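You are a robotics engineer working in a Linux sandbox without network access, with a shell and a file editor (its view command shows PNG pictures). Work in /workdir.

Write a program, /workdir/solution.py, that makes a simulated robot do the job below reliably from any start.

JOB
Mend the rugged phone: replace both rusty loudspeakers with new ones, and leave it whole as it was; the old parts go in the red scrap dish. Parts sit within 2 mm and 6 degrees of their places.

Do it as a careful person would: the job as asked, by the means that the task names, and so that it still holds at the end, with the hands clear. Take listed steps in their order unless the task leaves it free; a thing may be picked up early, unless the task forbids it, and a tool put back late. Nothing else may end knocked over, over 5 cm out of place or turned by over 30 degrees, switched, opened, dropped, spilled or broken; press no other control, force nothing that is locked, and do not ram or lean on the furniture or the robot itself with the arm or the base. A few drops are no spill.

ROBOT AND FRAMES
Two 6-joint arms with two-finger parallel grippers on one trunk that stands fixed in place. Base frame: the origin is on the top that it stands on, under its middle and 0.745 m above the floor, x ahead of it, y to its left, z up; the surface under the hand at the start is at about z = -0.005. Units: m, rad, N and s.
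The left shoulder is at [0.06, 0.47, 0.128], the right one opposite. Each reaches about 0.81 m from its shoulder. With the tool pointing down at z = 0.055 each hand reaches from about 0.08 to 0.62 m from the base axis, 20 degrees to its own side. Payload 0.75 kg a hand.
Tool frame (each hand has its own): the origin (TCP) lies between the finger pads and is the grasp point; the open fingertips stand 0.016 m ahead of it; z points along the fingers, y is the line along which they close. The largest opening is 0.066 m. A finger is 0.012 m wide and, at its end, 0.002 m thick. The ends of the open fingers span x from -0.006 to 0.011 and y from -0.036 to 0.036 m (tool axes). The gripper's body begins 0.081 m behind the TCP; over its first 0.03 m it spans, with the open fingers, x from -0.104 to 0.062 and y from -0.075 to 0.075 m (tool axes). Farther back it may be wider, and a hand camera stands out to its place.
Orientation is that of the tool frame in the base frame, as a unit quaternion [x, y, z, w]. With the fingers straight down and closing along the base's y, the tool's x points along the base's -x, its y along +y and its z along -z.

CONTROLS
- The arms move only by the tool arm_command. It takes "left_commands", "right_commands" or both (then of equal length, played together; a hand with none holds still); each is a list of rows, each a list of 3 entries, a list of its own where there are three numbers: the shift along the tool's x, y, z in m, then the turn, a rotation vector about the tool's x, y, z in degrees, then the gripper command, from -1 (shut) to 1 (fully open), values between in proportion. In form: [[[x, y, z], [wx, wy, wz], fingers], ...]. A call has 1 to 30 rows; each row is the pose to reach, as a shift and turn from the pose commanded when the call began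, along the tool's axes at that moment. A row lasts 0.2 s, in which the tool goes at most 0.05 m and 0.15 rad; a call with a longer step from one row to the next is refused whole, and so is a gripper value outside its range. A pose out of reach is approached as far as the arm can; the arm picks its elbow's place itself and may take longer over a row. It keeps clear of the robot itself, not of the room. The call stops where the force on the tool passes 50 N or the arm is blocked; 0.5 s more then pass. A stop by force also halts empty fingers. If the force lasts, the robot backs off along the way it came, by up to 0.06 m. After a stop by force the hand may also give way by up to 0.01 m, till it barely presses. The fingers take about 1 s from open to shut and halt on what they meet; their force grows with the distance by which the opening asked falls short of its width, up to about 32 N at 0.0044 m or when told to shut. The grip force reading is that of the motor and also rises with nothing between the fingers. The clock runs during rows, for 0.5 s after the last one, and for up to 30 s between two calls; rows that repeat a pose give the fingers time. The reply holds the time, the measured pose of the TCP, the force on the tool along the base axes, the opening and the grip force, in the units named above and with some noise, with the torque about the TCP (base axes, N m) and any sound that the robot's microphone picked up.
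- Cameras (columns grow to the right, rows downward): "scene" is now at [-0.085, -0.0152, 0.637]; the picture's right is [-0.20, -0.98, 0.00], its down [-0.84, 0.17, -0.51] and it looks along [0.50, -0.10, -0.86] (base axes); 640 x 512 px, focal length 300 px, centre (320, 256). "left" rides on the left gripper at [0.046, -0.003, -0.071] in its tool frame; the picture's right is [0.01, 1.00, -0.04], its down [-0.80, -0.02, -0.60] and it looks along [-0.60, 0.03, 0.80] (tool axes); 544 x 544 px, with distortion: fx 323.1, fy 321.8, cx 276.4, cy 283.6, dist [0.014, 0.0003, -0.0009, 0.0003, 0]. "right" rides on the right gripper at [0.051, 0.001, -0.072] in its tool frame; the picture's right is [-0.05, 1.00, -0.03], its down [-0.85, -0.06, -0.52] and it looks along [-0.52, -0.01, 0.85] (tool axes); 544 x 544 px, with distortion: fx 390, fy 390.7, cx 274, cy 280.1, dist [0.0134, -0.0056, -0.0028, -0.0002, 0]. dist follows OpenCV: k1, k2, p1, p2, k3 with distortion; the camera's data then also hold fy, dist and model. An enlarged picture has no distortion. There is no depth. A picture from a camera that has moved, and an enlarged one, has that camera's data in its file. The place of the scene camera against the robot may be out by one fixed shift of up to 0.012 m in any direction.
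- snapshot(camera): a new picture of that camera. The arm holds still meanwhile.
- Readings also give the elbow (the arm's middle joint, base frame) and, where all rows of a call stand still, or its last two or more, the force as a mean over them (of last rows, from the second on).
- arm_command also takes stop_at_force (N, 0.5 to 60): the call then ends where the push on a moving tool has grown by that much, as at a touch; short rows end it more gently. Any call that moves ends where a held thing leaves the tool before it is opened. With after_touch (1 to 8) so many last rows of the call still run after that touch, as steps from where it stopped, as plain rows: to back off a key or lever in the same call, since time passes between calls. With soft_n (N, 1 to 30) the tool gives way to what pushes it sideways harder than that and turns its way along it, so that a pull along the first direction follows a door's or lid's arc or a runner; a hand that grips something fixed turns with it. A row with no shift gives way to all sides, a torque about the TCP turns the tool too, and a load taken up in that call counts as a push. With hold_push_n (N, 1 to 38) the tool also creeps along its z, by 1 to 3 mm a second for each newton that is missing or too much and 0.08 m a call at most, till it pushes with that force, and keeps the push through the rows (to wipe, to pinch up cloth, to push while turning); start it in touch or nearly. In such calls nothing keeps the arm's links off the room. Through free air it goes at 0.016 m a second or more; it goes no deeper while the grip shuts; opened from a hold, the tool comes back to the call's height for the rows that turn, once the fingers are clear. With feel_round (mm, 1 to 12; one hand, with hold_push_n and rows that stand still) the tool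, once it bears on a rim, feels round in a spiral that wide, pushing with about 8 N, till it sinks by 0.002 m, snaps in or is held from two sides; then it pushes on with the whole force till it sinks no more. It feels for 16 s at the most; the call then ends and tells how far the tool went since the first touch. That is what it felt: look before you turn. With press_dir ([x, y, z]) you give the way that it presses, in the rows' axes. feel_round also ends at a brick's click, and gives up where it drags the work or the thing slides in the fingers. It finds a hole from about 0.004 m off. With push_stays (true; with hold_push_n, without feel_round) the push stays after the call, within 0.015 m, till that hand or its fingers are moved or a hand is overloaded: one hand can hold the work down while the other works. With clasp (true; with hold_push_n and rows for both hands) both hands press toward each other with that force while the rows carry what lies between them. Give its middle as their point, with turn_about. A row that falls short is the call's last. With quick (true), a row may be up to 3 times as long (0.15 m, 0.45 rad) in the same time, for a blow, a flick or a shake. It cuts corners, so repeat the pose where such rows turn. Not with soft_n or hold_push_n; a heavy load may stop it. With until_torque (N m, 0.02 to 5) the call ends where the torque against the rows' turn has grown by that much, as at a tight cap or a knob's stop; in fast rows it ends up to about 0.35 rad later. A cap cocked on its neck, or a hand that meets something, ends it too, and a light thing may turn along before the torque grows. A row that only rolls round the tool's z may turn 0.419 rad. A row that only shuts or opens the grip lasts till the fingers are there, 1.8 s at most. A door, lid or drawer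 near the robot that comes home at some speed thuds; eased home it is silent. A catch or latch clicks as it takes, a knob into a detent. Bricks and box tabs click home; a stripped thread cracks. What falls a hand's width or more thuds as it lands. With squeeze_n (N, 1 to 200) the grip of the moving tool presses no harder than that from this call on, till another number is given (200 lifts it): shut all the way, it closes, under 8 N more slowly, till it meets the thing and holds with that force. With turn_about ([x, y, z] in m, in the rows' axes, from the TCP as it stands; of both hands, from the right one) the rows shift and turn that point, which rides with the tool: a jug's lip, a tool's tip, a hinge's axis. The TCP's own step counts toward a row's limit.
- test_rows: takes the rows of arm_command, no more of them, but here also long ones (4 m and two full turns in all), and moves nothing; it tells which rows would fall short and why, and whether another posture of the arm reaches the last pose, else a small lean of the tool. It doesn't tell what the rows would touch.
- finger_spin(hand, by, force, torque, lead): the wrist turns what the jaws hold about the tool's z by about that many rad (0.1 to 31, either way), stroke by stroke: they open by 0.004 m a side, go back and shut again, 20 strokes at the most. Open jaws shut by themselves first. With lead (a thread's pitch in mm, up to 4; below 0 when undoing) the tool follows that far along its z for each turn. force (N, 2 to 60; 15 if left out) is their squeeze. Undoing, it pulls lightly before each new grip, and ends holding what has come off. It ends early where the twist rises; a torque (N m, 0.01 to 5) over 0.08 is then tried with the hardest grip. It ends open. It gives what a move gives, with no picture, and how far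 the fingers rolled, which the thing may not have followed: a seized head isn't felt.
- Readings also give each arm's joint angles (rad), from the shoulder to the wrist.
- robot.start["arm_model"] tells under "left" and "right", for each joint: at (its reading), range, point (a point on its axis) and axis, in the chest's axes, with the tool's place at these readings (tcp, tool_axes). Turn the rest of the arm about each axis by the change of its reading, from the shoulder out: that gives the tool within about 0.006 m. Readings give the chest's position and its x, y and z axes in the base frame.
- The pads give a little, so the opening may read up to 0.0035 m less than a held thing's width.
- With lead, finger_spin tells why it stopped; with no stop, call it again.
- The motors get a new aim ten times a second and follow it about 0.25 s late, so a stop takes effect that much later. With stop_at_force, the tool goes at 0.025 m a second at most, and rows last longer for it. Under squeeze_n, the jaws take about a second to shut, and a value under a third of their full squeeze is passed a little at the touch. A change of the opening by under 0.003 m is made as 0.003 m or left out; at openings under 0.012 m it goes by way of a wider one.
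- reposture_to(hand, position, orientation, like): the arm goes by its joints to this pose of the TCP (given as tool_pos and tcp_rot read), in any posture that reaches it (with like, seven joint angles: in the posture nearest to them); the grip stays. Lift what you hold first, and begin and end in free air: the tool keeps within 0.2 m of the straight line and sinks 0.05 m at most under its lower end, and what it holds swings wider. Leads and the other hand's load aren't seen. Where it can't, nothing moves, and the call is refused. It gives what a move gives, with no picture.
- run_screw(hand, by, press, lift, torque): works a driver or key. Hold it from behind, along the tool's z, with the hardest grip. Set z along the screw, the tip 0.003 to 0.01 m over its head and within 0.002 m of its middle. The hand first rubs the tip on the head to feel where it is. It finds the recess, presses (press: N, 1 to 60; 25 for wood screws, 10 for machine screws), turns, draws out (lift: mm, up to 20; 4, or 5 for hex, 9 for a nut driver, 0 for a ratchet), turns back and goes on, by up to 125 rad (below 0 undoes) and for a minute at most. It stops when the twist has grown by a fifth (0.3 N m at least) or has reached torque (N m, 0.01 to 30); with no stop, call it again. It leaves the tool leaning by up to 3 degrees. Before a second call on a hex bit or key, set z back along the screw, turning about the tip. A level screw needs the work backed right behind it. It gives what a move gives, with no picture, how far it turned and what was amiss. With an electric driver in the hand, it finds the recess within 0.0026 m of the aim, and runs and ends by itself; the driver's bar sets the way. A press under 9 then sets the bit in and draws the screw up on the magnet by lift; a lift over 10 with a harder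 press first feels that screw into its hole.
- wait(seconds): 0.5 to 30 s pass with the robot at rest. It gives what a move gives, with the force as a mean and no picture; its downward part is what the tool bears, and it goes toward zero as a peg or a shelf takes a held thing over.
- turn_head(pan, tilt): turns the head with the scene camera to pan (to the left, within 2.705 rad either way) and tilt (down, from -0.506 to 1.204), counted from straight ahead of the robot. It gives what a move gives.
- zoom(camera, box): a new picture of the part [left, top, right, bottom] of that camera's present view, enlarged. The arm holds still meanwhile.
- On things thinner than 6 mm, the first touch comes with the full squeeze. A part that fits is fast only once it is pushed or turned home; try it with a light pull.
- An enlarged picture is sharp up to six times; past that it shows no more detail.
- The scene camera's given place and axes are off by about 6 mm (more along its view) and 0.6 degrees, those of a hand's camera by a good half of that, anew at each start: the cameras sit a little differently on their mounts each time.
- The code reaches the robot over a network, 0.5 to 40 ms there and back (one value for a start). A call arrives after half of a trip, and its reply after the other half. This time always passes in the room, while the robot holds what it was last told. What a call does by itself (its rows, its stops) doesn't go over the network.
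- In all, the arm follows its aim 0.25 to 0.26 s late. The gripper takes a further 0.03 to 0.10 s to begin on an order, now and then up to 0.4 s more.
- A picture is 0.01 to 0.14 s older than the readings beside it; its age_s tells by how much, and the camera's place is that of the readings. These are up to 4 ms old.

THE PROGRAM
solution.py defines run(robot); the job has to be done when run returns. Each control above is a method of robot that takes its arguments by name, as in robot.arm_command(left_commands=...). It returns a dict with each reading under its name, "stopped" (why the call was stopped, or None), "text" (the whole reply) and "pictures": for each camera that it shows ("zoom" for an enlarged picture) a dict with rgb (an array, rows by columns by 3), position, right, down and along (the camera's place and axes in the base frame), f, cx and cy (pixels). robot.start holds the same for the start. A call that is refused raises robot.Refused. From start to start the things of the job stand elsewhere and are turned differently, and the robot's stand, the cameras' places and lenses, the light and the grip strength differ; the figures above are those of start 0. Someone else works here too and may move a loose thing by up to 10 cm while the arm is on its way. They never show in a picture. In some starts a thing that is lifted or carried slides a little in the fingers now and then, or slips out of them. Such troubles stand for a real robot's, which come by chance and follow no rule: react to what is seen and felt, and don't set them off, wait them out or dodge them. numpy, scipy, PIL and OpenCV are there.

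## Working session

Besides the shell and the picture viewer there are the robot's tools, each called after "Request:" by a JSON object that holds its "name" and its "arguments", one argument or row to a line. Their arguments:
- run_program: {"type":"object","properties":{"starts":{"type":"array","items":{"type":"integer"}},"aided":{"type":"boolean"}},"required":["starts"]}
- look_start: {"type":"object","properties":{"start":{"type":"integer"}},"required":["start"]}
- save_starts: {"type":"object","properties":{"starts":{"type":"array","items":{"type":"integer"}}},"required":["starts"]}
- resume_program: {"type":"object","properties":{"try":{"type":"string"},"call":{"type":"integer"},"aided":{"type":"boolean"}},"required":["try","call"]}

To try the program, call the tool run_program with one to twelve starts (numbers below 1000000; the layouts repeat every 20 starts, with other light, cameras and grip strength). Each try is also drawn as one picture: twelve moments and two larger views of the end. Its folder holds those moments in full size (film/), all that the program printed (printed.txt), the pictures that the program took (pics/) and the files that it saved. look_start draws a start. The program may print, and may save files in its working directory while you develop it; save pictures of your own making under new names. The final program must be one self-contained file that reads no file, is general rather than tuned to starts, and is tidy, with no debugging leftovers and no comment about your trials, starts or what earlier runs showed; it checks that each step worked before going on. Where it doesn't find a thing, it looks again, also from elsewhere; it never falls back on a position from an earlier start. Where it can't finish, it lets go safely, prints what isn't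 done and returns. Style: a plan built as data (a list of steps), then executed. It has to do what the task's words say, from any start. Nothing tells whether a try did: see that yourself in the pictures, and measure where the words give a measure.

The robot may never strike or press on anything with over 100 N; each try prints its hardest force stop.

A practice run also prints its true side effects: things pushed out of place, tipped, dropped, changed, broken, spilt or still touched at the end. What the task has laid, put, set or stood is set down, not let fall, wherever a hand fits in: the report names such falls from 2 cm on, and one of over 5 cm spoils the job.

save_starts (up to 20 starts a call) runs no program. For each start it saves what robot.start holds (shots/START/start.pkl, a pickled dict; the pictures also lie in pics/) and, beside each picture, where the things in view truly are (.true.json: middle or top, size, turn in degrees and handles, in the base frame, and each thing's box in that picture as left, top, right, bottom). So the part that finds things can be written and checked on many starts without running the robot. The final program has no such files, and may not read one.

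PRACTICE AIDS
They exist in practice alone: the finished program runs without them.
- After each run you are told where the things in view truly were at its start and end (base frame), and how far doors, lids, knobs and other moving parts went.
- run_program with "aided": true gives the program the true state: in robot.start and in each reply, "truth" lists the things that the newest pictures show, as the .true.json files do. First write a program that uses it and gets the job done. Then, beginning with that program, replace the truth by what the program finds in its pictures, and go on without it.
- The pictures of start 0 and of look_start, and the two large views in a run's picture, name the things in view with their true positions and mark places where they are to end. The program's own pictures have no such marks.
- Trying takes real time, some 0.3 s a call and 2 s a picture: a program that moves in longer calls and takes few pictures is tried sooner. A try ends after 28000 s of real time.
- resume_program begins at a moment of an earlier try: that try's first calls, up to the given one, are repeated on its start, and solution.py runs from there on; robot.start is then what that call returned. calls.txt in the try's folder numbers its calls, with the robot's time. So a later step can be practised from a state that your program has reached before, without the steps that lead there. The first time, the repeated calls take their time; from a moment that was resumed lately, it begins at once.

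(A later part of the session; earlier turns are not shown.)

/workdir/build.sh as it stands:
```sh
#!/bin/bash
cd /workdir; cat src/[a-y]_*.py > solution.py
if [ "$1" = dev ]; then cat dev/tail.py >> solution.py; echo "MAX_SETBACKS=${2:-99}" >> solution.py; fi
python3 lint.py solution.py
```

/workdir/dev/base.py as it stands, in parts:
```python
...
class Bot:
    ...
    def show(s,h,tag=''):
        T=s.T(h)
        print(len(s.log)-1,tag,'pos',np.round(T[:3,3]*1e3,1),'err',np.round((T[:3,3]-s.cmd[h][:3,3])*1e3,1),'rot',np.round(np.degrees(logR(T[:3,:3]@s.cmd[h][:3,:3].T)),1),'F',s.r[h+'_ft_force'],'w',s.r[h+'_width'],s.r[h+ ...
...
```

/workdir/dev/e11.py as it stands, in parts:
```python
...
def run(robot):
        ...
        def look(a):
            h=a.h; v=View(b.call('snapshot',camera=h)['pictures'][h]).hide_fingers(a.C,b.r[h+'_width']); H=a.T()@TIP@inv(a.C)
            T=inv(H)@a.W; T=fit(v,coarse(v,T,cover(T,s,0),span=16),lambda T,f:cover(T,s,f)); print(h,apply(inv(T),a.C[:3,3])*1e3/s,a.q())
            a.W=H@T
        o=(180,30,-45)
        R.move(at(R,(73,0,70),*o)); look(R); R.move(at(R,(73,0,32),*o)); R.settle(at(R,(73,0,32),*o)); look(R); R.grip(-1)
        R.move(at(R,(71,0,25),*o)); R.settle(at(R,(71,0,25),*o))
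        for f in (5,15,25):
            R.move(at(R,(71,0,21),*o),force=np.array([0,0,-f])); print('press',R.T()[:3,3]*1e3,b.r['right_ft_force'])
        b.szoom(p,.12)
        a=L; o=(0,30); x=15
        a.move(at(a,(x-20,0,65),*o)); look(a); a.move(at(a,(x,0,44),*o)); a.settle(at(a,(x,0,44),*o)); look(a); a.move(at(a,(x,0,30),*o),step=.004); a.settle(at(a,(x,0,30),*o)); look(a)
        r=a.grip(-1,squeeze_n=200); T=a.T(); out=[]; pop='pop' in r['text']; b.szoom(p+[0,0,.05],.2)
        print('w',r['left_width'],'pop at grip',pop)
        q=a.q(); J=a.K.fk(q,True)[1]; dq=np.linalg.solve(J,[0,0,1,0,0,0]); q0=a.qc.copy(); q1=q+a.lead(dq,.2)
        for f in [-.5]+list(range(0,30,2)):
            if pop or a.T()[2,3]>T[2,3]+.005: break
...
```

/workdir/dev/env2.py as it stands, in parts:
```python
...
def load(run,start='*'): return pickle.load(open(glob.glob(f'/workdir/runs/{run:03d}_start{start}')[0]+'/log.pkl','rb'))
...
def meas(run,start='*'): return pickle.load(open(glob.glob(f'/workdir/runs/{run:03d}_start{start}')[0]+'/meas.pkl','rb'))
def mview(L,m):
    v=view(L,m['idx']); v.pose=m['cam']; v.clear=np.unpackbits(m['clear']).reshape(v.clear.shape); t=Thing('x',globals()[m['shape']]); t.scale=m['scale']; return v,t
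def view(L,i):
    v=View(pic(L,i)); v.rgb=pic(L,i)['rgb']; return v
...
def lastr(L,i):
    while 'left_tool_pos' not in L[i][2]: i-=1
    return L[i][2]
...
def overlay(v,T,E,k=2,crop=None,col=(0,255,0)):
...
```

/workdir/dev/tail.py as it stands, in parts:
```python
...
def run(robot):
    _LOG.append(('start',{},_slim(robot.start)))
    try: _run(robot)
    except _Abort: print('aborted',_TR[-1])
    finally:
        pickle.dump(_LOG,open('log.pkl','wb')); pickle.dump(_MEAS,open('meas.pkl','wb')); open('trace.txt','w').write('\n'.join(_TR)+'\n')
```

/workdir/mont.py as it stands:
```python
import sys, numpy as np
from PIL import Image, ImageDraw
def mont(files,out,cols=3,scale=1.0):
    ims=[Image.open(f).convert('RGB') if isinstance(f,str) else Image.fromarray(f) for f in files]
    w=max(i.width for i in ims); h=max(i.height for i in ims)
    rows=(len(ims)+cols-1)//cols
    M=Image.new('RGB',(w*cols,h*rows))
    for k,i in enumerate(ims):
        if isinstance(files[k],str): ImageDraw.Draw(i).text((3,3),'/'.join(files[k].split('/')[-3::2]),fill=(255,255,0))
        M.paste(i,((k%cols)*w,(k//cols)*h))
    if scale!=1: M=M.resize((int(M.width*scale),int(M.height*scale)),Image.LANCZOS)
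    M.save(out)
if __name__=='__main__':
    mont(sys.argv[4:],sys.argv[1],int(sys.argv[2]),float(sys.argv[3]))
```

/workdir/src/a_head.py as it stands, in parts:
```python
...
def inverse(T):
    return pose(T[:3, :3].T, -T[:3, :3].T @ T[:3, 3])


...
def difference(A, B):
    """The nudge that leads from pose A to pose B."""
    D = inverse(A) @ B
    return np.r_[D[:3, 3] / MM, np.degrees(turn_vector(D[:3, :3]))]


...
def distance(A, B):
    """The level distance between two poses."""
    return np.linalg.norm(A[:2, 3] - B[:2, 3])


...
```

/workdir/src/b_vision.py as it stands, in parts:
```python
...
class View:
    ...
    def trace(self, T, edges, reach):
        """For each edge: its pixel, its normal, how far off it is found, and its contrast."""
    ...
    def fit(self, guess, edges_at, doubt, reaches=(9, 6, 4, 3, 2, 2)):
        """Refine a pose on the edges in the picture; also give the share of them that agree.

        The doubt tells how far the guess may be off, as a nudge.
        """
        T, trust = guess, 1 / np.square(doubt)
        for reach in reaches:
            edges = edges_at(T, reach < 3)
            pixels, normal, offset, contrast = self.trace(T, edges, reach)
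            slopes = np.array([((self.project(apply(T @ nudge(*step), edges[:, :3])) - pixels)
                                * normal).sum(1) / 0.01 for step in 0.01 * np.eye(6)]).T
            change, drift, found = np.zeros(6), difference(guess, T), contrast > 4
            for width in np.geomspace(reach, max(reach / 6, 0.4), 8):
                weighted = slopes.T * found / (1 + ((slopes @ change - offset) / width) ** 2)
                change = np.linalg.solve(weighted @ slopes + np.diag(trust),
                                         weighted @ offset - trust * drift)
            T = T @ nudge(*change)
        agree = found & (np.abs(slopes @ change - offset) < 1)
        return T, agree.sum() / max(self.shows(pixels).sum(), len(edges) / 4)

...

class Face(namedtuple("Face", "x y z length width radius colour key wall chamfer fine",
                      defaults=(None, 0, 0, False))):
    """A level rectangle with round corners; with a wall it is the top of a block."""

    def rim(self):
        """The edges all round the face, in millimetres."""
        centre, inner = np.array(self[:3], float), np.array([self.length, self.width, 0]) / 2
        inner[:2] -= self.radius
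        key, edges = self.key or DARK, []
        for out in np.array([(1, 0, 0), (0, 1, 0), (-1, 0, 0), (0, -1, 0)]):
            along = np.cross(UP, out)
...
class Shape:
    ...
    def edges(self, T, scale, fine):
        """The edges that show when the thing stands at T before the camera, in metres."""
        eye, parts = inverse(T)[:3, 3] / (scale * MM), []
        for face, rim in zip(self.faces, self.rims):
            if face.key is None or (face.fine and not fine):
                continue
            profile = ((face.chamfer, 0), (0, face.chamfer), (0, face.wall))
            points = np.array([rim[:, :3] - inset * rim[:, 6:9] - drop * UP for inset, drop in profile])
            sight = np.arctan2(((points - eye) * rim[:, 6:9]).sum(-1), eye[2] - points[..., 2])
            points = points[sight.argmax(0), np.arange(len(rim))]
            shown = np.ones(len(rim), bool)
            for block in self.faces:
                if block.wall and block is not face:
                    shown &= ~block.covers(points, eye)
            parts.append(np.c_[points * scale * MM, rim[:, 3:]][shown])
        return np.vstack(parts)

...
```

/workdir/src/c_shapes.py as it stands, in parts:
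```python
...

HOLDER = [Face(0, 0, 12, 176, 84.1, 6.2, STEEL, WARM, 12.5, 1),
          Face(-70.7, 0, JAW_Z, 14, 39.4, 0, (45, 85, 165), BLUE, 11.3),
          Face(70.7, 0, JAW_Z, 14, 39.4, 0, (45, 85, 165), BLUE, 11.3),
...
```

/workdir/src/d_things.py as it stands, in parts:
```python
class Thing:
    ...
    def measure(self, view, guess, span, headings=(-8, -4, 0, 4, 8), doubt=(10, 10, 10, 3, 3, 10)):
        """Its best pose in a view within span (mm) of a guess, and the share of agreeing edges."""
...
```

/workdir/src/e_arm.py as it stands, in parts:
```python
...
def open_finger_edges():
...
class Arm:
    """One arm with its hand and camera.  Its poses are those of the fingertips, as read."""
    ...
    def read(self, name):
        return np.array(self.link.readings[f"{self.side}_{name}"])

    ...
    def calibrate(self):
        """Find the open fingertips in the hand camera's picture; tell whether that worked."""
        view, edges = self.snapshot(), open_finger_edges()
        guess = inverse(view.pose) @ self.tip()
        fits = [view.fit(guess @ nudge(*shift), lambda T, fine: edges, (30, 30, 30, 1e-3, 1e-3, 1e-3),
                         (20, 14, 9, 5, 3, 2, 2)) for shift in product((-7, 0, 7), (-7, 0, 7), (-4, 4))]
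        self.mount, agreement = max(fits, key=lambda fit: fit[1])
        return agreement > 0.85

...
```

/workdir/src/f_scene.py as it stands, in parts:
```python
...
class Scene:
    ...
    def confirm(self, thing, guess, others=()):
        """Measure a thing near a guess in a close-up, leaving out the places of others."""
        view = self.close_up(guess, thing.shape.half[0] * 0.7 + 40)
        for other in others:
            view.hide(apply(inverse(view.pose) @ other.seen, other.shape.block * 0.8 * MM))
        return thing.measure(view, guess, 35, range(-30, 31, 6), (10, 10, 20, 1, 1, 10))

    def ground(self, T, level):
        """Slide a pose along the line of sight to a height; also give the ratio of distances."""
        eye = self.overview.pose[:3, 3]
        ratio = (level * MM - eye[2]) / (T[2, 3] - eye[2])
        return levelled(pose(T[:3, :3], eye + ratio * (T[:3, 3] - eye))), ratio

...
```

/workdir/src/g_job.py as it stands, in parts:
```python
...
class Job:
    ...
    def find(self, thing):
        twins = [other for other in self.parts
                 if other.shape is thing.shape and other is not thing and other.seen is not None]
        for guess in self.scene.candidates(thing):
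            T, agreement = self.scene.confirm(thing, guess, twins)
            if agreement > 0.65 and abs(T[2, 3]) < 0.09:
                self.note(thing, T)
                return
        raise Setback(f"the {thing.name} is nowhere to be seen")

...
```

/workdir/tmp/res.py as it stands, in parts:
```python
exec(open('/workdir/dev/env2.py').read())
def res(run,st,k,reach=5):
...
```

View /workdir/tmp/a.png

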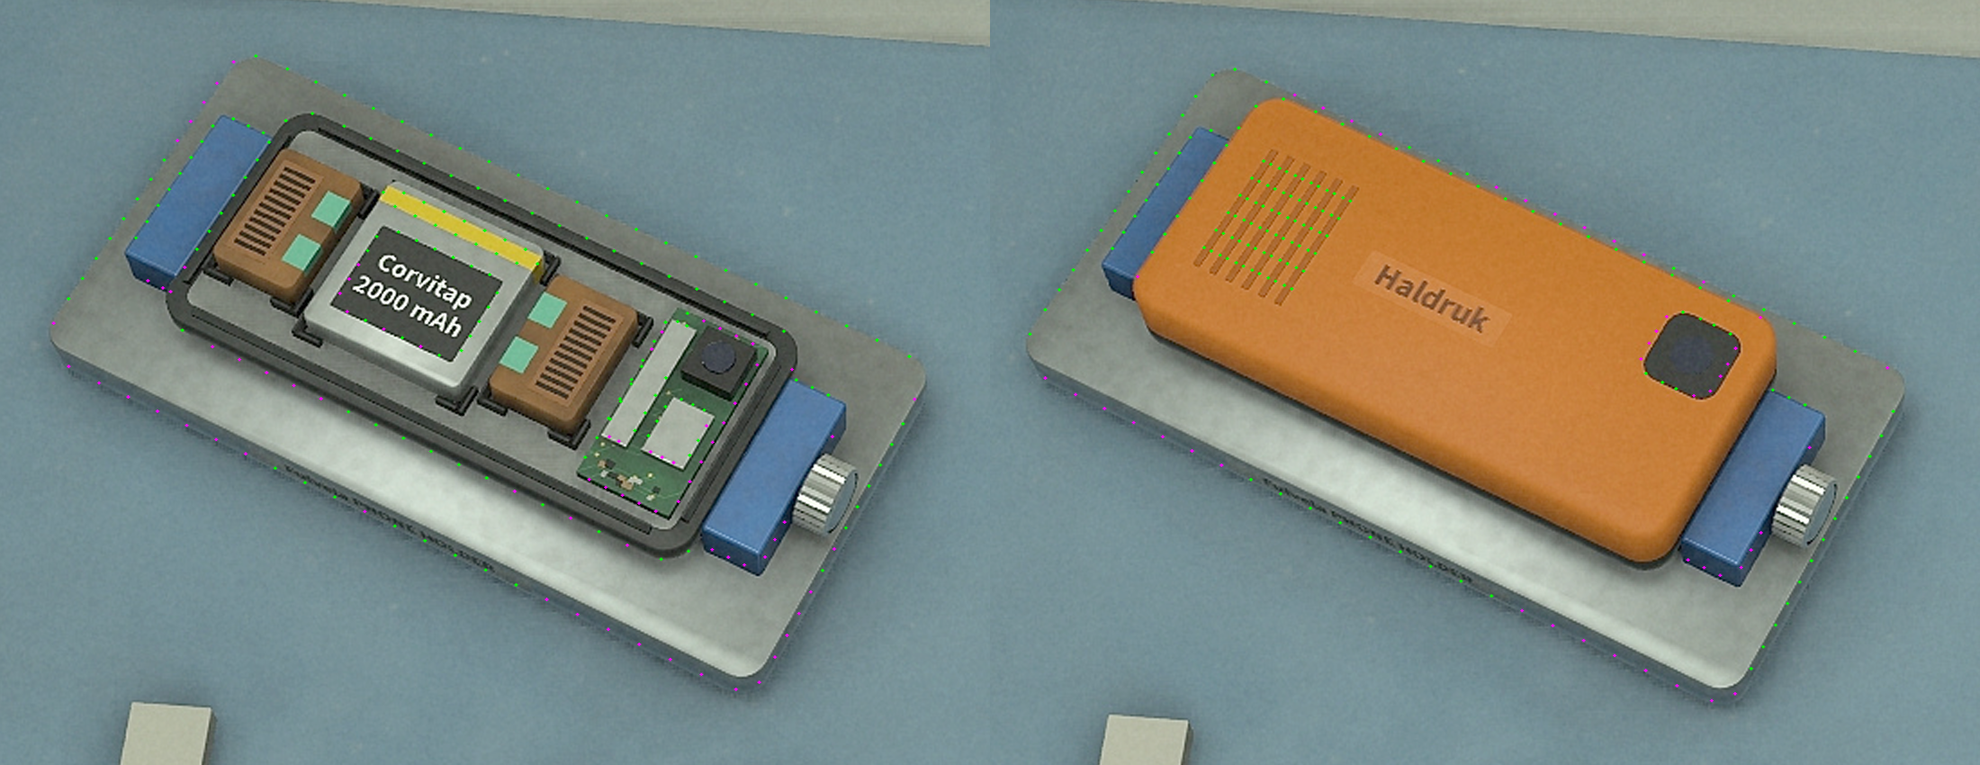

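```bash
cd /workdir && cat > tmp/t1.py <<'E'
exec(open('/workdir/dev/env2.py').read())
L=load(24,0); M=meas(24,0); ims=[]
for k in (12,14,15):
    m=M[k]; v,t=mview(L,m); T=inverse(v.pose)@m['T']
    ims.append(overlay(v,T,t.shape.edges(T,t.scale,True),2))
L=load(24,3); link=type('l',(),{})(); link.readings=L[0][2]; a=Arm(link,'left')
for i in (3,5,7):
    link.readings=lastr(L,i); v=view(L,i); a.snapshot=lambda: v; print(a.calibrate()); E=open_finger_edges()
    print(v.trace(a.mount,E,4)[2].reshape(6,10))
    ims.append(overlay(v,a.mount,E,2))
mont(ims,'tmp/a.png',3,0.6)
E
python3 tmp/t1.py
```

```text
False
[[ 0.73  0.58  0.62  0.66  0.69  0.82  0.68  0.8   0.8   0.56]
 [-0.06 -0.12 -0.27 -0.25 -0.29 -0.29 -0.24 -0.45 -0.42 -0.41]
 [ 1.64  1.7   1.61  1.59  1.59  1.59  1.7   1.77  1.67  1.61]
 [-0.18 -0.19 -0.19 -0.16 -0.24 -0.29 -0.15 -0.09 -0.09 -0.08]
 [-0.11 -0.02 -0.01 -0.01  0.1   0.14  0.14  0.29  0.39  0.44]
 [-0.33 -0.4  -0.54 -0.49 -0.47 -0.48 -0.67 -0.7  -0.66 -0.76]]
False
[[ 1.2   1.14  1.19  1.34  1.26  1.42  1.34  1.25  1.36  0.91]
 [-0.04 -0.08 -0.17 -0.25 -0.33 -0.3  -0.37 -0.47 -0.43 -0.45]
 [ 2.42  2.42  2.43  2.5   2.58  2.48  2.56  2.69  2.64  2.67]
 [-0.11 -0.11 -0.15 -0.08 -0.14 -0.19 -0.07  0.02  0.04  0.02]
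 [-0.22 -0.18 -0.13 -0.13  0.04  0.18  0.13  0.23  0.42  0.51]
 [ 0.02 -0.07 -0.23 -0.2  -0.25 -0.18 -0.4  -0.44 -0.39 -0.49]]
False
[[ 0.46  0.41  0.43  0.44  0.52  0.63  0.59  0.61  0.62  0.42]
 [-0.07 -0.08 -0.2  -0.3  -0.26 -0.24 -0.22 -0.39 -0.4  -0.3 ]
 [ 1.36  1.41  1.39  1.19  1.24  1.3   1.33  1.34  1.35  1.3 ]
 [-0.18 -0.16 -0.18 -0.15 -0.27 -0.3  -0.2  -0.13 -0.17 -0.12]
 [-0.08 -0.05  0.07 -0.03  0.16  0.13  0.16  0.28  0.4   0.47]
 [-0.4  -0.43 -0.54 -0.54 -0.58 -0.56 -0.73 -0.79 -0.69 -0.79]]
```

View /workdir/tmp/a.png

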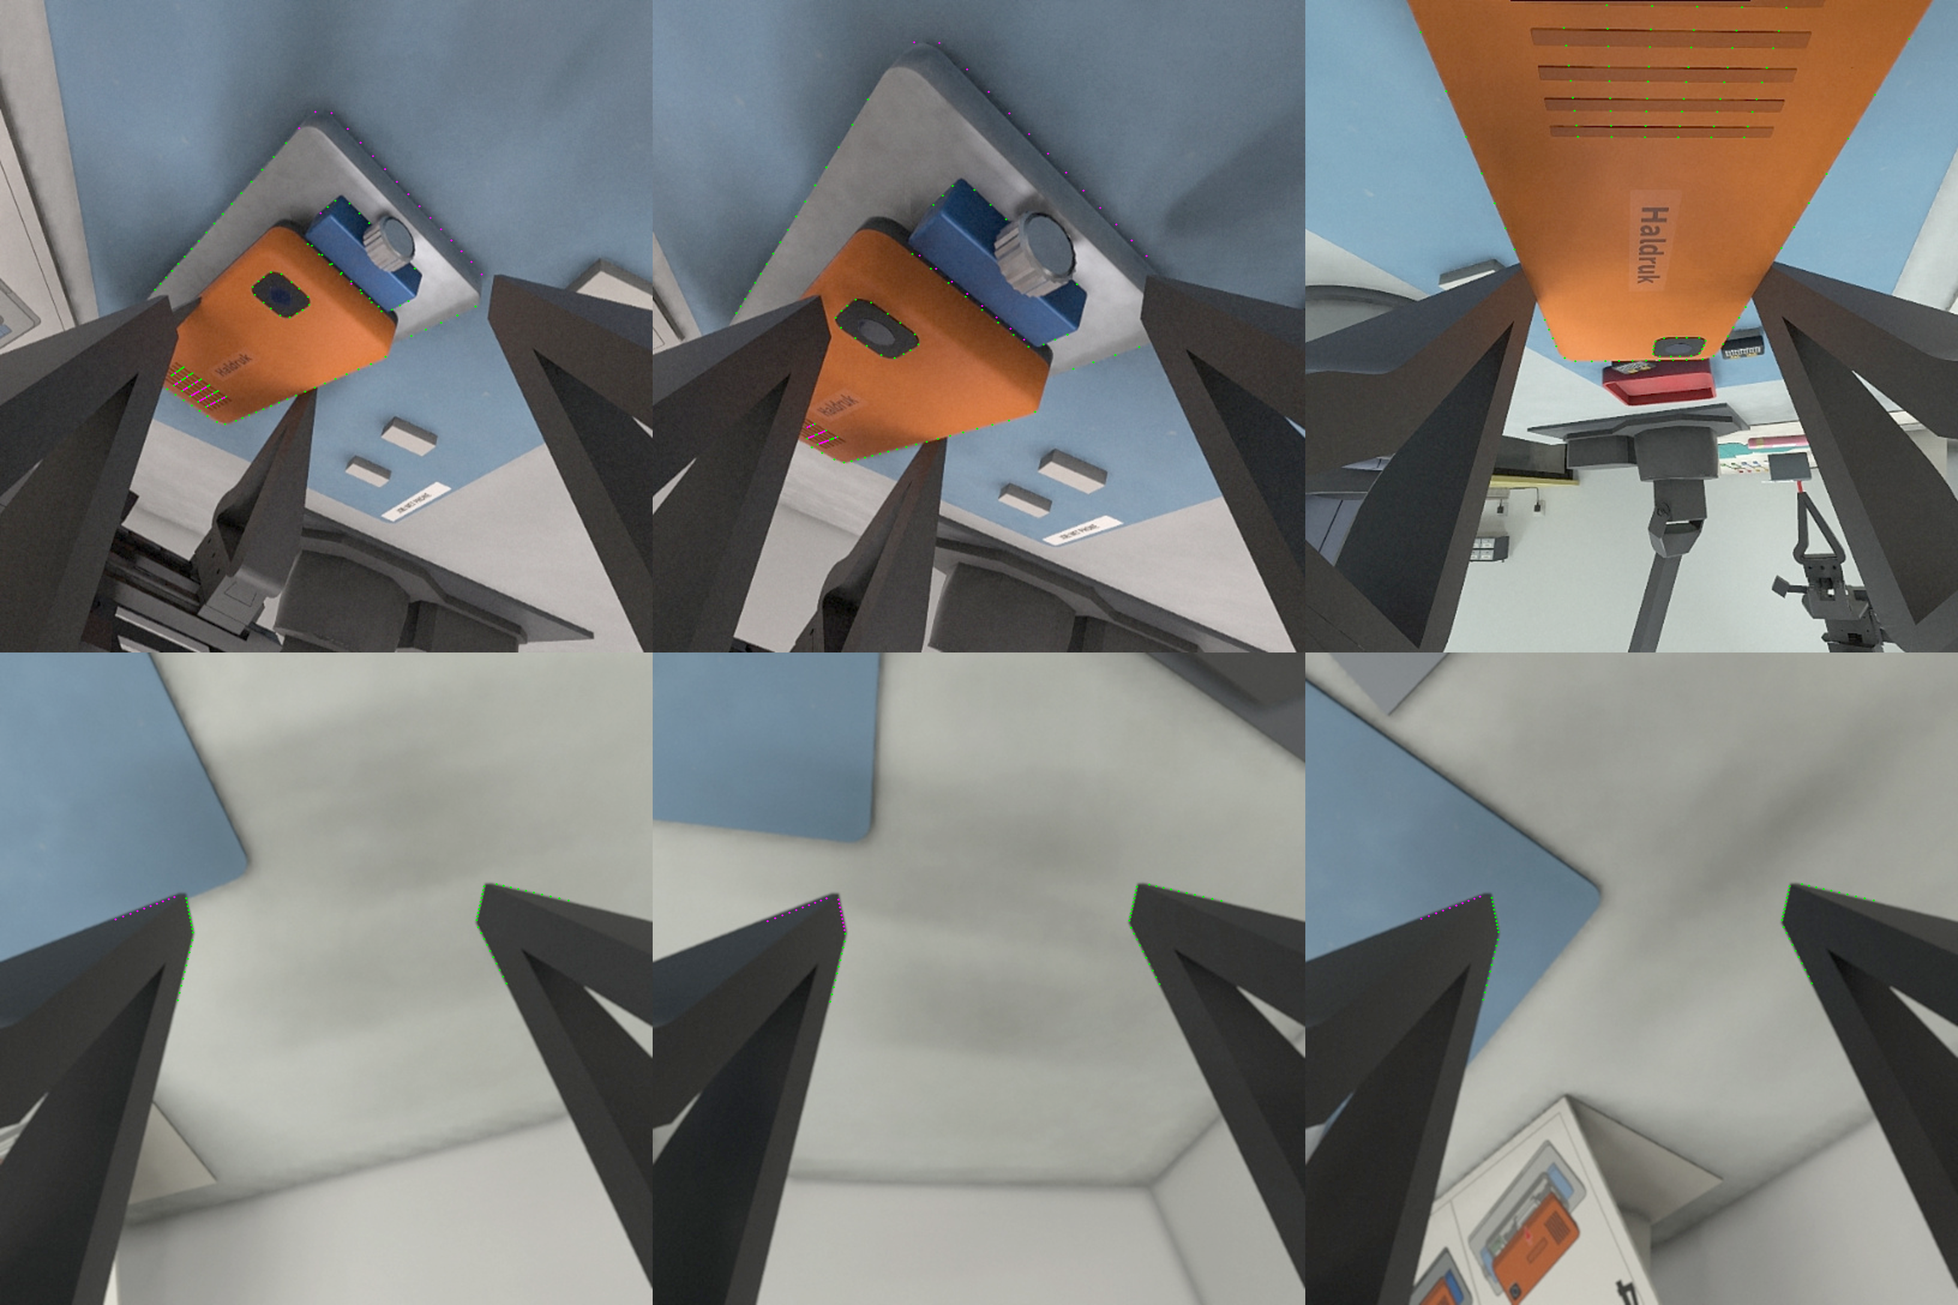

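```bash
cd /workdir && python3 - <<'E'
import re
def sub(f,a,b):
    s=open(f).read(); assert s.count(a)==1,(f,a,s.count(a)); open(f,'w').write(s.replace(a,b))
open('dev/ed.py','w').write('''def sub(f,a,b):
    import glob
    f=glob.glob('/workdir/src/'+f+'*')[0] if len(f)==1 else f
    s=open(f).read(); assert s.count(a)==1,(f,a,s.count(a)); open(f,'w').write(s.replace(a,b))
''')
f='src/b_vision.py'
sub(f,'''        agree = found & (np.abs(slopes @ change - offset) < 1)
        return''','''        edges = edges_at(T, False)
        pixels, _, offset, contrast = self.trace(T, edges, 2)
        agree = (contrast > 4) & (np.abs(offset) < 1.2)
        return''')
sub(f,'''wall chamfer fine",
                      defaults=(None, 0, 0, False))):
    """A level rectangle with round corners; with a wall it is the top of a block."""''','''wall chamfer fine shiny",
                      defaults=(None, 0, 0, False, False))):
    """A level rectangle with round corners; with a wall it is the top of a block.

    Fine faces repeat closely and only sharpen a fit; the foot of a shiny wall does not show.
    """''')
sub(f,'''            points = points[sight.argmax(0), np.arange(len(rim))]
            shown = np.ones(len(rim), bool)
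''','''            outermost = sight.argmax(0)
            points, shown = points[outermost, np.arange(len(rim))], outermost < 3 - face.shiny
''')
f='src/c_shapes.py'
sub(f,"WARM, 12.5, 1),","WARM, 12.5, 1, shiny=True),")
s=open(f).read().replace("BLUE, 11.3)","BLUE, 11.3, shiny=True)"); open(f,'w').write(s)
sub('src/e_arm.py',"(30, 30, 30, 1e-3, 1e-3, 1e-3)","(30, 30, 30, 0.35, 0.35, 0.35)")
sub('src/g_job.py',"""            if agreement > 0.65 and abs(T[2, 3]) < 0.09:
""","""            apart = all(distance(self.scene.ground(T, twin.level)[0], twin.seen) > 0.01 for twin in twins)
            if agreement > 0.6 and abs(T[2, 3]) < 0.09 and apart:
""")
sub('src/f_scene.py',"thing.shape.half[0] * 0.7 + 40","thing.shape.half[0] * 0.7 + 60")
E
cat > dev/redo.py <<'E'
# redo.py RUN START [m..] : redo logged measurements with the present source
exec(open('/workdir/dev/env2.py').read())
run,st=int(sys.argv[1]),sys.argv[2]; L=load(run,st); M=meas(run,st)
for k in map(int,sys.argv[3:]) if sys.argv[3:] else range(len(M)):
    m=M[k]; v,t=mview(L,m); t0=time.time(); T,q=t.measure(v,m['guess'],m['span'],*m['a'],**m['kw'])
    print(k,L[m['idx']][1].get('camera'),m['shape'],f"{m['q']:.2f} -> {q:.2f}",difference(m['T'],T),f'{time.time()-t0:.1f}s')
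E
python3 dev/redo.py 24 0; python3 tmp/t1.py | grep -v '^ ' 
```

```text
0 scene SHUT_PHONE 0.71 -> 1.00 [ 2.18 -3.11  5.52  0.34 -0.65 -0.18] 0.1s
1 scene SHUT_PHONE 0.78 -> 0.88 [ 3.94 -4.14  8.91  0.18 -0.59 -0.19] 0.2s
2 scene DISH 1.00 -> 1.00 [ 0.05 -0.03  0.15  0.04  0.1   0.08] 0.1s
3 scene DISH 0.82 -> 0.89 [-0.02  0.01 -0.03  0.01 -0.   -0.01] 0.1s
4 scene NEW 0.96 -> 0.93 [ 0.02  0.12 -0.23  0.01  0.02  0.03] 0.1s
5 scene NEW 0.85 -> 0.74 [ 0.13  0.51 -0.94  0.14 -0.08 -0.01] 0.1s
6 scene NEW 0.96 -> 0.93 [ 0.01  0.05 -0.1   0.    0.    0.01] 0.1s
7 scene NEW 0.73 -> 0.73 [ 0.04  0.22 -0.39  0.01 -0.03 -0.01] 0.1s
8 scene SHUT_PHONE 0.78 -> 0.89 [ 3.85 -4.09  8.71  0.11 -0.57 -0.14] 0.2s
9 left COVER 1.00 -> 1.00 [ 0.01 -0.   -0.01  0.05  0.    0.01] 0.1s
10 left COVER 1.00 -> 1.00 [-0.    0.    0.01 -0.02  0.   -0.  ] 0.1s
11 left COVER 1.00 -> 1.00 [-0.   -0.    0.01 -0.01 -0.    0.01] 0.1s
12 right SHUT_PHONE 0.74 -> 1.00 [ 0.7   0.37  0.42  0.23 -0.14  0.03] 0.2s
13 right SHUT_PHONE 0.64 -> 0.90 [-0.07 -0.02 -0.02  0.   -0.    0.01] 0.1s
14 right SHUT_PHONE 0.70 -> 0.91 [-0.03 -0.05 -0.03 -0.   -0.02  0.03] 0.1s
15 left COVER 1.00 -> 1.00 [ 0.    0.   -0.    0.02 -0.    0.01] 0.1s
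16 scene OPEN_PHONE 0.71 -> 0.84 [-0.05  0.05 -0.13  0.01  0.    0.01] 0.3s
17 scene COVER 1.00 -> 1.00 [-0.04 -0.05  0.08  0.01  0.01  0.  ] 0.1s
18 scene OPEN_PHONE 0.64 -> 0.85 [ 3.32 -3.8   8.25 -0.36 -1.2  -0.53] 0.3s
19 scene OPEN_PHONE 0.94 -> 0.96 [ 1.12 -1.47  2.89 -0.3  -0.49 -0.14] 0.2s
20 scene OPEN_PHONE 0.63 -> 0.85 [ 3.72 -4.27  9.26 -0.49 -1.3  -0.57] 0.3s
21 scene OPEN_PHONE 0.27 -> 0.35 [ 5.41  5.46 -7.55  0.79 -0.7  -0.47] 0.2s
22 scene OPEN_PHONE 0.34 -> 0.46 [-2.6  -4.56  2.18  4.98  1.05  2.76] 0.2s
23 scene OPEN_PHONE 0.40 -> 0.52 [-0.51  0.05 -0.01  0.1   0.98  0.82] 0.2s
24 scene OPEN_PHONE 0.64 -> 0.85 [ 4.16 -4.82 10.48 -0.51 -1.47 -0.64] 0.3s
25 scene OPEN_PHONE 0.94 -> 0.95 [ 0.97 -1.16  2.4  -0.12 -0.44 -0.11] 0.2s
26 scene OPEN_PHONE 0.64 -> 0.85 [ 3.47 -3.97  8.58 -0.45 -1.22 -0.52] 0.3s
27 scene OPEN_PHONE 0.28 -> 0.37 [ 1.68  4.98 -3.63 -9.1   0.4  -0.01] 0.2s
28 scene OPEN_PHONE 0.43 -> 0.54 [-0.81 -5.65  4.88 -0.13  0.81  1.21] 0.2s
29 scene OPEN_PHONE 0.30 -> 0.37 [-0.21 -1.2   1.04 -0.04 -0.03  0.03] 0.3s
30 scene OPEN_PHONE 0.36 -> 0.44 [-0.06 -1.54  1.75 -0.7   0.85  1.57] 0.2s
True
[[-0.12 -0.08 -0.28 -0.09  0.04  0.06  0.1   0.19  0.12  0.18]
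True
[[-0.13 -0.13 -0.26 -0.06  0.08  0.13  0.18  0.3   0.15  0.21]
True
[[-0.17 -0.13 -0.18 -0.11  0.01  0.06  0.12  0.21  0.14  0.1 ]
```

```bash
cd /workdir && ./build.sh dev 1
```

```text
(no output)
```

Request:
{"name": "run_program", "arguments": {
  "starts": [20,3],
  "aided": true
}}

```text
start 20: the program ran to its end; ended at 110 s after 110 calls; force stops 0; side effects: mend base is still touched; picture: runs/025_start20/film.png
truly, at the start (base frame, m): clamped rugged phone middle [0.229, 0.09, 0.017], turned -114.0 degrees; new loudspeaker middle [0.225, -0.119, 0.011], turned -96.0 degrees; new loudspeaker middle [0.142, -0.109, 0.011], turned -79.0 degrees; phone back cover middle [0.229, 0.09, 0.032], turned -114.0 degrees; red scrap dish top [0.138, -0.189, 0.004], turned -99.0 degrees; rugged phone leaflet middle [0.449, 0.006, 0.125], turned -88.0 degrees; phone job board middle [0.198, 0.017, 0.001], turned -91.0 degrees; red scrap dish middle [0.138, -0.189, 0.008], turned -99.0 degrees
truly, at the end (base frame, m): clamped rugged phone middle [0.22, 0.066, 0.017], turned -112.0 degrees; rugged phone battery middle [0.225, 0.079, 0.029], turned -112.0 degrees; new loudspeaker middle [0.225, -0.119, 0.011], turned -96.0 degrees; new loudspeaker middle [0.142, -0.109, 0.011], turned -79.0 degrees; phone back cover middle [0.296, 0.357, 0.001], turned 0.0 degrees; rusty loudspeaker middle [0.237, 0.11, 0.03], turned -112.0 degrees; rusty loudspeaker middle [0.212, 0.046, 0.03], turned 68.0 degrees; red scrap dish top [0.138, -0.189, 0.004], turned -99.0 degrees; phone job board middle [0.198, 0.017, 0.001], turned -91.0 degrees; rugged phone leaflet middle [0.449, 0.006, 0.125], turned -88.0 degrees; red scrap dish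 middle [0.138, -0.189, 0.008], turned -99.0 degrees
truly, parts that move: teal mailer left inner wall turns from 90 (shut) to 0 (open) degrees: 0 at the start, 0 to 0 on the way, 0 at the end; teal mailer left lid wing turns from 90 (shut) to 0 (open) degrees: 0 at the start, 0 to 0 on the way, 0 at the end; teal mailer left back ear turns from 90 (shut) to 0 (open) degrees: 0 at the start, 0 to 0 on the way, 0 at the end; teal mailer left wall top turns from 90 (shut) to 0 (open) degrees: 0 at the start, 0 to 0 on the way, 0 at the end
Trying again to put the first rusty loudspeaker in the dish: the fingers missed the rusty loudspeaker.
aborted 110   File "solution.py", line 985, in scrap
    fetched = self.fetch(speaker, dish, places)
  File "solution.py", line 859, in fetch
    self.pick_up(arm, thing, hold)
  File "solution.py", line 1144, in g
    r=f(self,*a,**kw)
  File "solution.py", line 866, in pick_up
    arm.grasp(thing, hold)
  File "solution.py", line 1144, in g
    r=f(self,*a,**kw)
  File "solution.py", line 668, in grasp
    raise Setback(f"the fingers missed the {thing.name}")
  File "solution.py", line 1161, in _s
    if _state['setbacks']>MAX_SETBACKS: _tr("".join(traceback.format_stack(limit=7))); raise _Abort()

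start 3: the program ran to its end; ended at 120 s after 134 calls; force stops 0; side effects: mend base is still touched; picture: runs/025_start3/film.png
truly, at the start (base frame, m): clamped rugged phone middle [0.259, 0.112, 0.018], turned -71.0 degrees; new loudspeaker middle [0.288, -0.026, 0.013], turned -81.0 degrees; new loudspeaker middle [0.221, -0.043, 0.013], turned -72.0 degrees; phone back cover middle [0.259, 0.112, 0.032], turned -71.0 degrees; red scrap dish top [0.269, -0.135, 0.007], turned -124.0 degrees; red scrap dish middle [0.269, -0.135, 0.011], turned -124.0 degrees; phone job board middle [0.228, 0.093, 0.003], turned -76.0 degrees; rugged phone leaflet middle [0.492, 0.094, 0.121], turned -82.0 degrees
truly, at the end (base frame, m): clamped rugged phone middle [0.264, 0.407, 0.066], turned -4.0 degrees; rugged phone battery middle [0.264, 0.406, 0.083], turned -4.0 degrees; new loudspeaker middle [0.288, -0.026, 0.013], turned -81.0 degrees; new loudspeaker middle [0.221, -0.043, 0.013], turned -72.0 degrees; phone back cover middle [0.209, 0.276, 0.008], turned -127.0 degrees; rusty loudspeaker middle [0.241, 0.407, 0.106], turned -4.0 degrees; rusty loudspeaker middle [0.286, 0.404, 0.061], turned 176.0 degrees; red scrap dish top [0.269, -0.135, 0.007], turned -124.0 degrees; lead box middle [0.211, -0.607, 0.041], turned -76.0 degrees; red scrap dish middle [0.269, -0.135, 0.011], turned -124.0 degrees; wrapped phone middle [0.32, -0.647, 0.006], turned 55.0 degrees; teal mailer left inner wall middle [0.179, -0.696, -0.002], turned to 0.0 degrees (shut 90.0, open 0.0); phone job board middle [0.229, 0.093, 0.003], turned -76.0 degrees; teal mailer left lid wing middle [0.358, -0.749, -0.002], turned to 0.0 degrees (shut 90.0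, open 0.0); rugged phone leaflet middle [0.492, 0.094, 0.121], turned -82.0 degrees
truly, parts that move: teal mailer left inner wall turns from 90 (shut) to 0 (open) degrees: 0 at the start, 0 to 0 on the way, 0 at the end; teal mailer left back ear turns from 90 (shut) to 0 (open) degrees: 0 at the start, 0 to 0 on the way, 0 at the end; teal mailer left lid wing turns from 90 (shut) to 0 (open) degrees: 0 at the start, 0 to 0 on the way, 0 at the end; teal mailer left outer wall turns from 90 (shut) to 0 (open) degrees: -0 at the start, -0 to -0 on the way, -0 at the end
Trying again to put the first rusty loudspeaker in the dish: the fingers missed the rusty loudspeaker.
aborted 134   File "solution.py", line 1166, in run
    try: _run(robot)
  File "solution.py", line 1103, in run
    if step(*arguments):
  File "solution.py", line 1144, in g
    r=f(self,*a,**kw)
  File "solution.py", line 977, in scrap
    self.survey(self.phone, dish, *self.rusty[:index + 1])
  File "solution.py", line 770, in survey
    self.find(thing)
  File "solution.py", line 781, in find
    raise Setback(f"the {thing.name} is nowhere to be seen")
  File "solution.py", line 1161, in _s
    if _state['setbacks']>MAX_SETBACKS: _tr("".join(traceback.format_stack(limit=7))); raise _Abort()
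```

```bash
cd /workdir && sed -i "s/print('aborted',_TR\[-1\])/print('aborted',_TR[-2])/; s/_tr(\"\".join(traceback.format_stack(limit=7)))/_tr([f.name for f in traceback.extract_stack(limit=9) if f.name!='g'])/" dev/tail.py; sed -n '/scrap 0/,$p' runs/025_start20/trace.txt | grep -v '^  '; sed -n '/scrap 0/,$p' runs/025_start3/trace.txt | grep -v '^  ' | head -20; python3 - <<'E'
exec(open('/workdir/dev/env2.py').read())
for st in (20,3):
    L=load(25,st)
    for i,l in enumerate(L):
        if l[0]=='arm_command' and 'left_commands' in l[1] and len(l[1]['left_commands'])==1 and not any(l[1]['left_commands'][0][0]): print(st,i,round(l[1]['left_commands'][0][2],2),l[2]['left_width'],l[2]['left_finger_force'])
E
```

```text
59 == scrap 0
61     m18 scene OPEN_PHONE 0.86 [ 3.1 -3.7  9.1 -0.2  0.   0. ]
62     m19 scene DISH 0.93 [-0.  -0.4 -1.1  3.4  0.8  0. ]
63     m20 scene RUSTY 0.83 [ 2.4 -2.9  7.8  0.   0.2  0.1]
63 - pick_up right rusty loudspeaker 
65     m21 right RUSTY 0.86 [ -1.2 -15.4  -5.7  -1.1   2.8  -0.6]
68    settle 1 [-1.7 -0.7 -1.2  0.2  0.1 -0.3] bias [ 1.8 -4.1  3.2  5.2 -4.5  0.3]
69     m22 right RUSTY 0.79 [ 2.8  0.4  0.3 -0.1 -0.7 -0. ]
84    settle 14 [-0.2 -0.2 -1.3  0.1  0.   0. ] bias [-0.   0.5  5.3 10.   2.2 -9.9]
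85     m23 right RUSTY 0.79 [ 1.   0.4  0.2  0.1 -0.2 -0.1]
87 SETBACK the fingers missed the rusty loudspeaker
89 == scrap 0
93     m24 scene OPEN_PHONE 0.88 [28.8 -2.7  9.5 -0.3 -0.1  2.2]
94     m25 scene DISH 0.91 [-0.   0.1  0.2  3.4  0.8 -0.1]
95     m26 scene RUSTY 0.95 [25.9 11.2  1.5  0.3  0.2  2.7]
95 - pick_up right rusty loudspeaker 
97     m27 right RUSTY 0.81 [ -3.1 -14.7  -1.    0.4   1.9  -0.8]
99    settle 0 [-0.3 -0.  -0.7  0.3  0.2 -0.4] bias [ 1.6 -5.2 -1.9  5.  -3.6 -3. ]
100     m28 right RUSTY 0.79 [ 3.1  0.1 -0.2 -0.2 -1.4  0.1]
104    settle 3 [-0.4  0.2 -0.4  0.3 -0.2 -0.2] bias [-0.8 -4.3  1.  10.  -5.5 -3.9]
105     m29 right RUSTY 0.79 [ 0.8  0.5  0.  -0.1 -0.1 -0.1]
107    settle 2 [-0.3  0.6 -0.1 -0.  -0.2  0.3] bias [-1.2 -3.7 -0.3 10.  -2.2 -6. ]
108     m30 right RUSTY 0.79 [ 0.1  0.  -0.   0.1 -0.1  0.1]
110 SETBACK the fingers missed the rusty loudspeaker
110   File "solution.py", line 985, in scrap

65 == scrap 0
67     m18 scene OPEN_PHONE 0.91 [-0.1 -1.9  3.4 -0.5  0.1 -0. ]
68     m19 scene DISH 0.95 [ 0.1  0.1  0.1  0.4  0.8 -0. ]
69     m20 scene RUSTY 0.93 [-0.2  0.7 -0.3 -0.1  0.1 -0.1]
69 - pick_up left rusty loudspeaker 
72     m21 left RUSTY 0.69 [-4.2  2.4  3.  -0.1 -1.1  6.3]
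76    settle 2 [ 0.3  1.2 -1.  -0.4  0.   0.6] bias [  1.1   1.9  -3.1  10.    2.7 -10. ]
77     m22 left RUSTY 0.67 [-1.4  3.8 -0.4  0.4 -0.5  0.1]
92    settle 14 [-1.   1.1 -0.8 -0.4 -0.2  0.2] bias [  4.3   5.    1.6  10.    4.9 -10. ]
93     m23 left RUSTY 0.69 [-0.5  2.2 -0.1 -0.2  0.5  0.2]
107    settle 14 [-1.6  0.  -0.6 -0.3 -0.2  0.3] bias [ -6.2   5.   10.   10.   10.  -10. ]
108     m24 left RUSTY 0.69 [ 0.5 -0.1  0.   0.   0.6  0.2]
122    settle 14 [-0.9  0.3 -1.  -0.2 -0.   0.1] bias [-10.   5.  10.  10.  10. -10.]
123     m25 left RUSTY 0.69 [ 0.1 -0.3  0.1 -0.  -0.3 -0. ]
125 SETBACK the fingers missed the rusty loudspeaker
127 == scrap 0
131     m26 scene OPEN_PHONE 0.0 [-0.  0.  0.  0.  0.  0.]
132     m27 scene OPEN_PHONE 0.48 [-3.6  5.4 -1.7  3.5  0.7 -4.6]
133     m28 scene OPEN_PHONE 0.3 [ 1.9  2.2 -3.8 -0.3  1.   0.5]
133     m29 scene OPEN_PHONE 0.44 [-5.5 16.2 -7.4  3.3  1.7 -2.5]
20 19 1.0 0.066 0.1
20 32 -1.0 0.0573 32.2
20 53 1.0 0.066 0.1
3 41 -1.0 0.0536 33.0
3 58 0.99 0.0655 0.0
3 62 0.99 0.0655 0.0
3 70 1.0 0.0655 0.1
3 73 0.34 0.0446 0.1
3 118 0.34 0.0443 0.1
3 120 0.34 0.0443 0.1
3 122 0.34 0.0443 0.0
3 124 -1.0 0.0317 33.5
3 125 1.0 0.0428 0.0
```

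```bash
cd /workdir && python3 - <<'E'
exec(open('/workdir/dev/env2.py').read())
L=load(25,20)
for i in list(range(69,89))+list(range(100,111)):
    l=L[i]
    if l[0]=='arm_command': print(i,round(l[1]['right_commands'][0][2],2),l[2]['right_width'],l[2]['right_finger_force'],l[2]['right_ft_force'],l[2]['right_tool_pos'],l[2]['t'])
ims=[]
for st,ks in ((20,(22,23,30)),(3,(21,22,25))):
    L=load(25,st); M=meas(25,st)
    for k in ks:
        m=M[k]; v,t=mview(L,m); T=inverse(v.pose)@m['T']
        ims.append(overlay(v,T,t.shape.edges(T,t.scale,True),3,800))
mont(ims,'tmp/a.png',3,0.8)
E
```

```text
70 0.4 0.0459 0.1 [0.5, 1.2, 7.9] [0.2393, 0.138, 0.0497] 64.5
71 0.4 0.0459 0.0 [1.2, 3.4, 6.2] [0.2393, 0.138, 0.0497] 65.2
72 0.4 0.0462 0.1 [-2.3, -7.9, 2.5] [0.2394, 0.138, 0.0497] 65.9
73 0.4 0.0462 0.3 [-0.5, -3.1, 4.0] [0.2394, 0.138, 0.0498] 66.7
74 0.4 0.0462 0.0 [1.1, 5.2, 2.3] [0.2393, 0.1379, 0.0497] 67.4
75 0.4 0.0459 0.1 [2.1, 6.9, 5.2] [0.2393, 0.138, 0.0497] 68.1
76 0.4 0.0459 0.1 [1.5, 6.2, 4.0] [0.2393, 0.138, 0.0497] 68.8
77 0.4 0.0459 0.0 [1.4, 6.9, 4.2] [0.2393, 0.138, 0.0497] 69.5
78 0.4 0.0462 0.2 [1.2, 5.3, 3.8] [0.2392, 0.1379, 0.0497] 70.2
79 0.4 0.0459 0.1 [0.8, 4.8, 6.1] [0.2392, 0.1381, 0.0498] 70.9
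80 0.4 0.0462 0.5 [0.5, -1.1, 3.3] [0.2392, 0.1378, 0.0498] 71.6
81 0.4 0.0459 0.0 [0.5, 3.0, 5.6] [0.2389, 0.1377, 0.0498] 72.3
82 0.4 0.0459 0.2 [0.7, 3.6, 6.2] [0.2391, 0.1374, 0.0494] 73.2
83 0.4 0.0462 0.4 [-1.7, -3.7, 4.1] [0.2391, 0.1366, 0.0497] 73.9
84 0.4 0.0462 0.3 [-2.7, -7.6, 3.4] [0.2391, 0.1367, 0.0497] 74.6
86 -1.0 0.0339 32.1 [-1.4, -4.9, 3.0] [0.2388, 0.1365, 0.0476] 76.1
87 1.0 0.0459 0.0 [-1.0, -4.3, 3.4] [0.2396, 0.1364, 0.0476] 81.6
88 1.0 0.0459 0.0 [1.2, 4.7, 3.7] [0.2396, 0.1364, 0.0476] 82.5
101 0.4 0.0456 0.0 [-1.2, -3.2, 5.0] [0.2277, 0.1171, 0.0486] 98.8
102 0.4 0.0459 0.1 [-0.5, -3.1, 0.6] [0.2276, 0.1166, 0.0488] 99.7
103 0.4 0.0459 0.9 [2.1, 8.3, 0.0] [0.2279, 0.1167, 0.0488] 100.4
104 0.4 0.0459 0.5 [-2.7, -8.3, 0.5] [0.2288, 0.1169, 0.0488] 101.1
106 0.4 0.0459 0.0 [2.1, 9.3, 0.8] [0.2287, 0.1165, 0.0487] 101.9
107 0.4 0.0459 0.4 [-1.3, -1.7, 1.8] [0.2287, 0.1161, 0.0485] 102.6
109 -1.0 0.0339 32.2 [-1.6, -5.3, 1.1] [0.2292, 0.1156, 0.0484] 104.3
110 1.0 0.0459 0.0 [-1.6, -6.1, 1.1] [0.2291, 0.1148, 0.0477] 109.9
```

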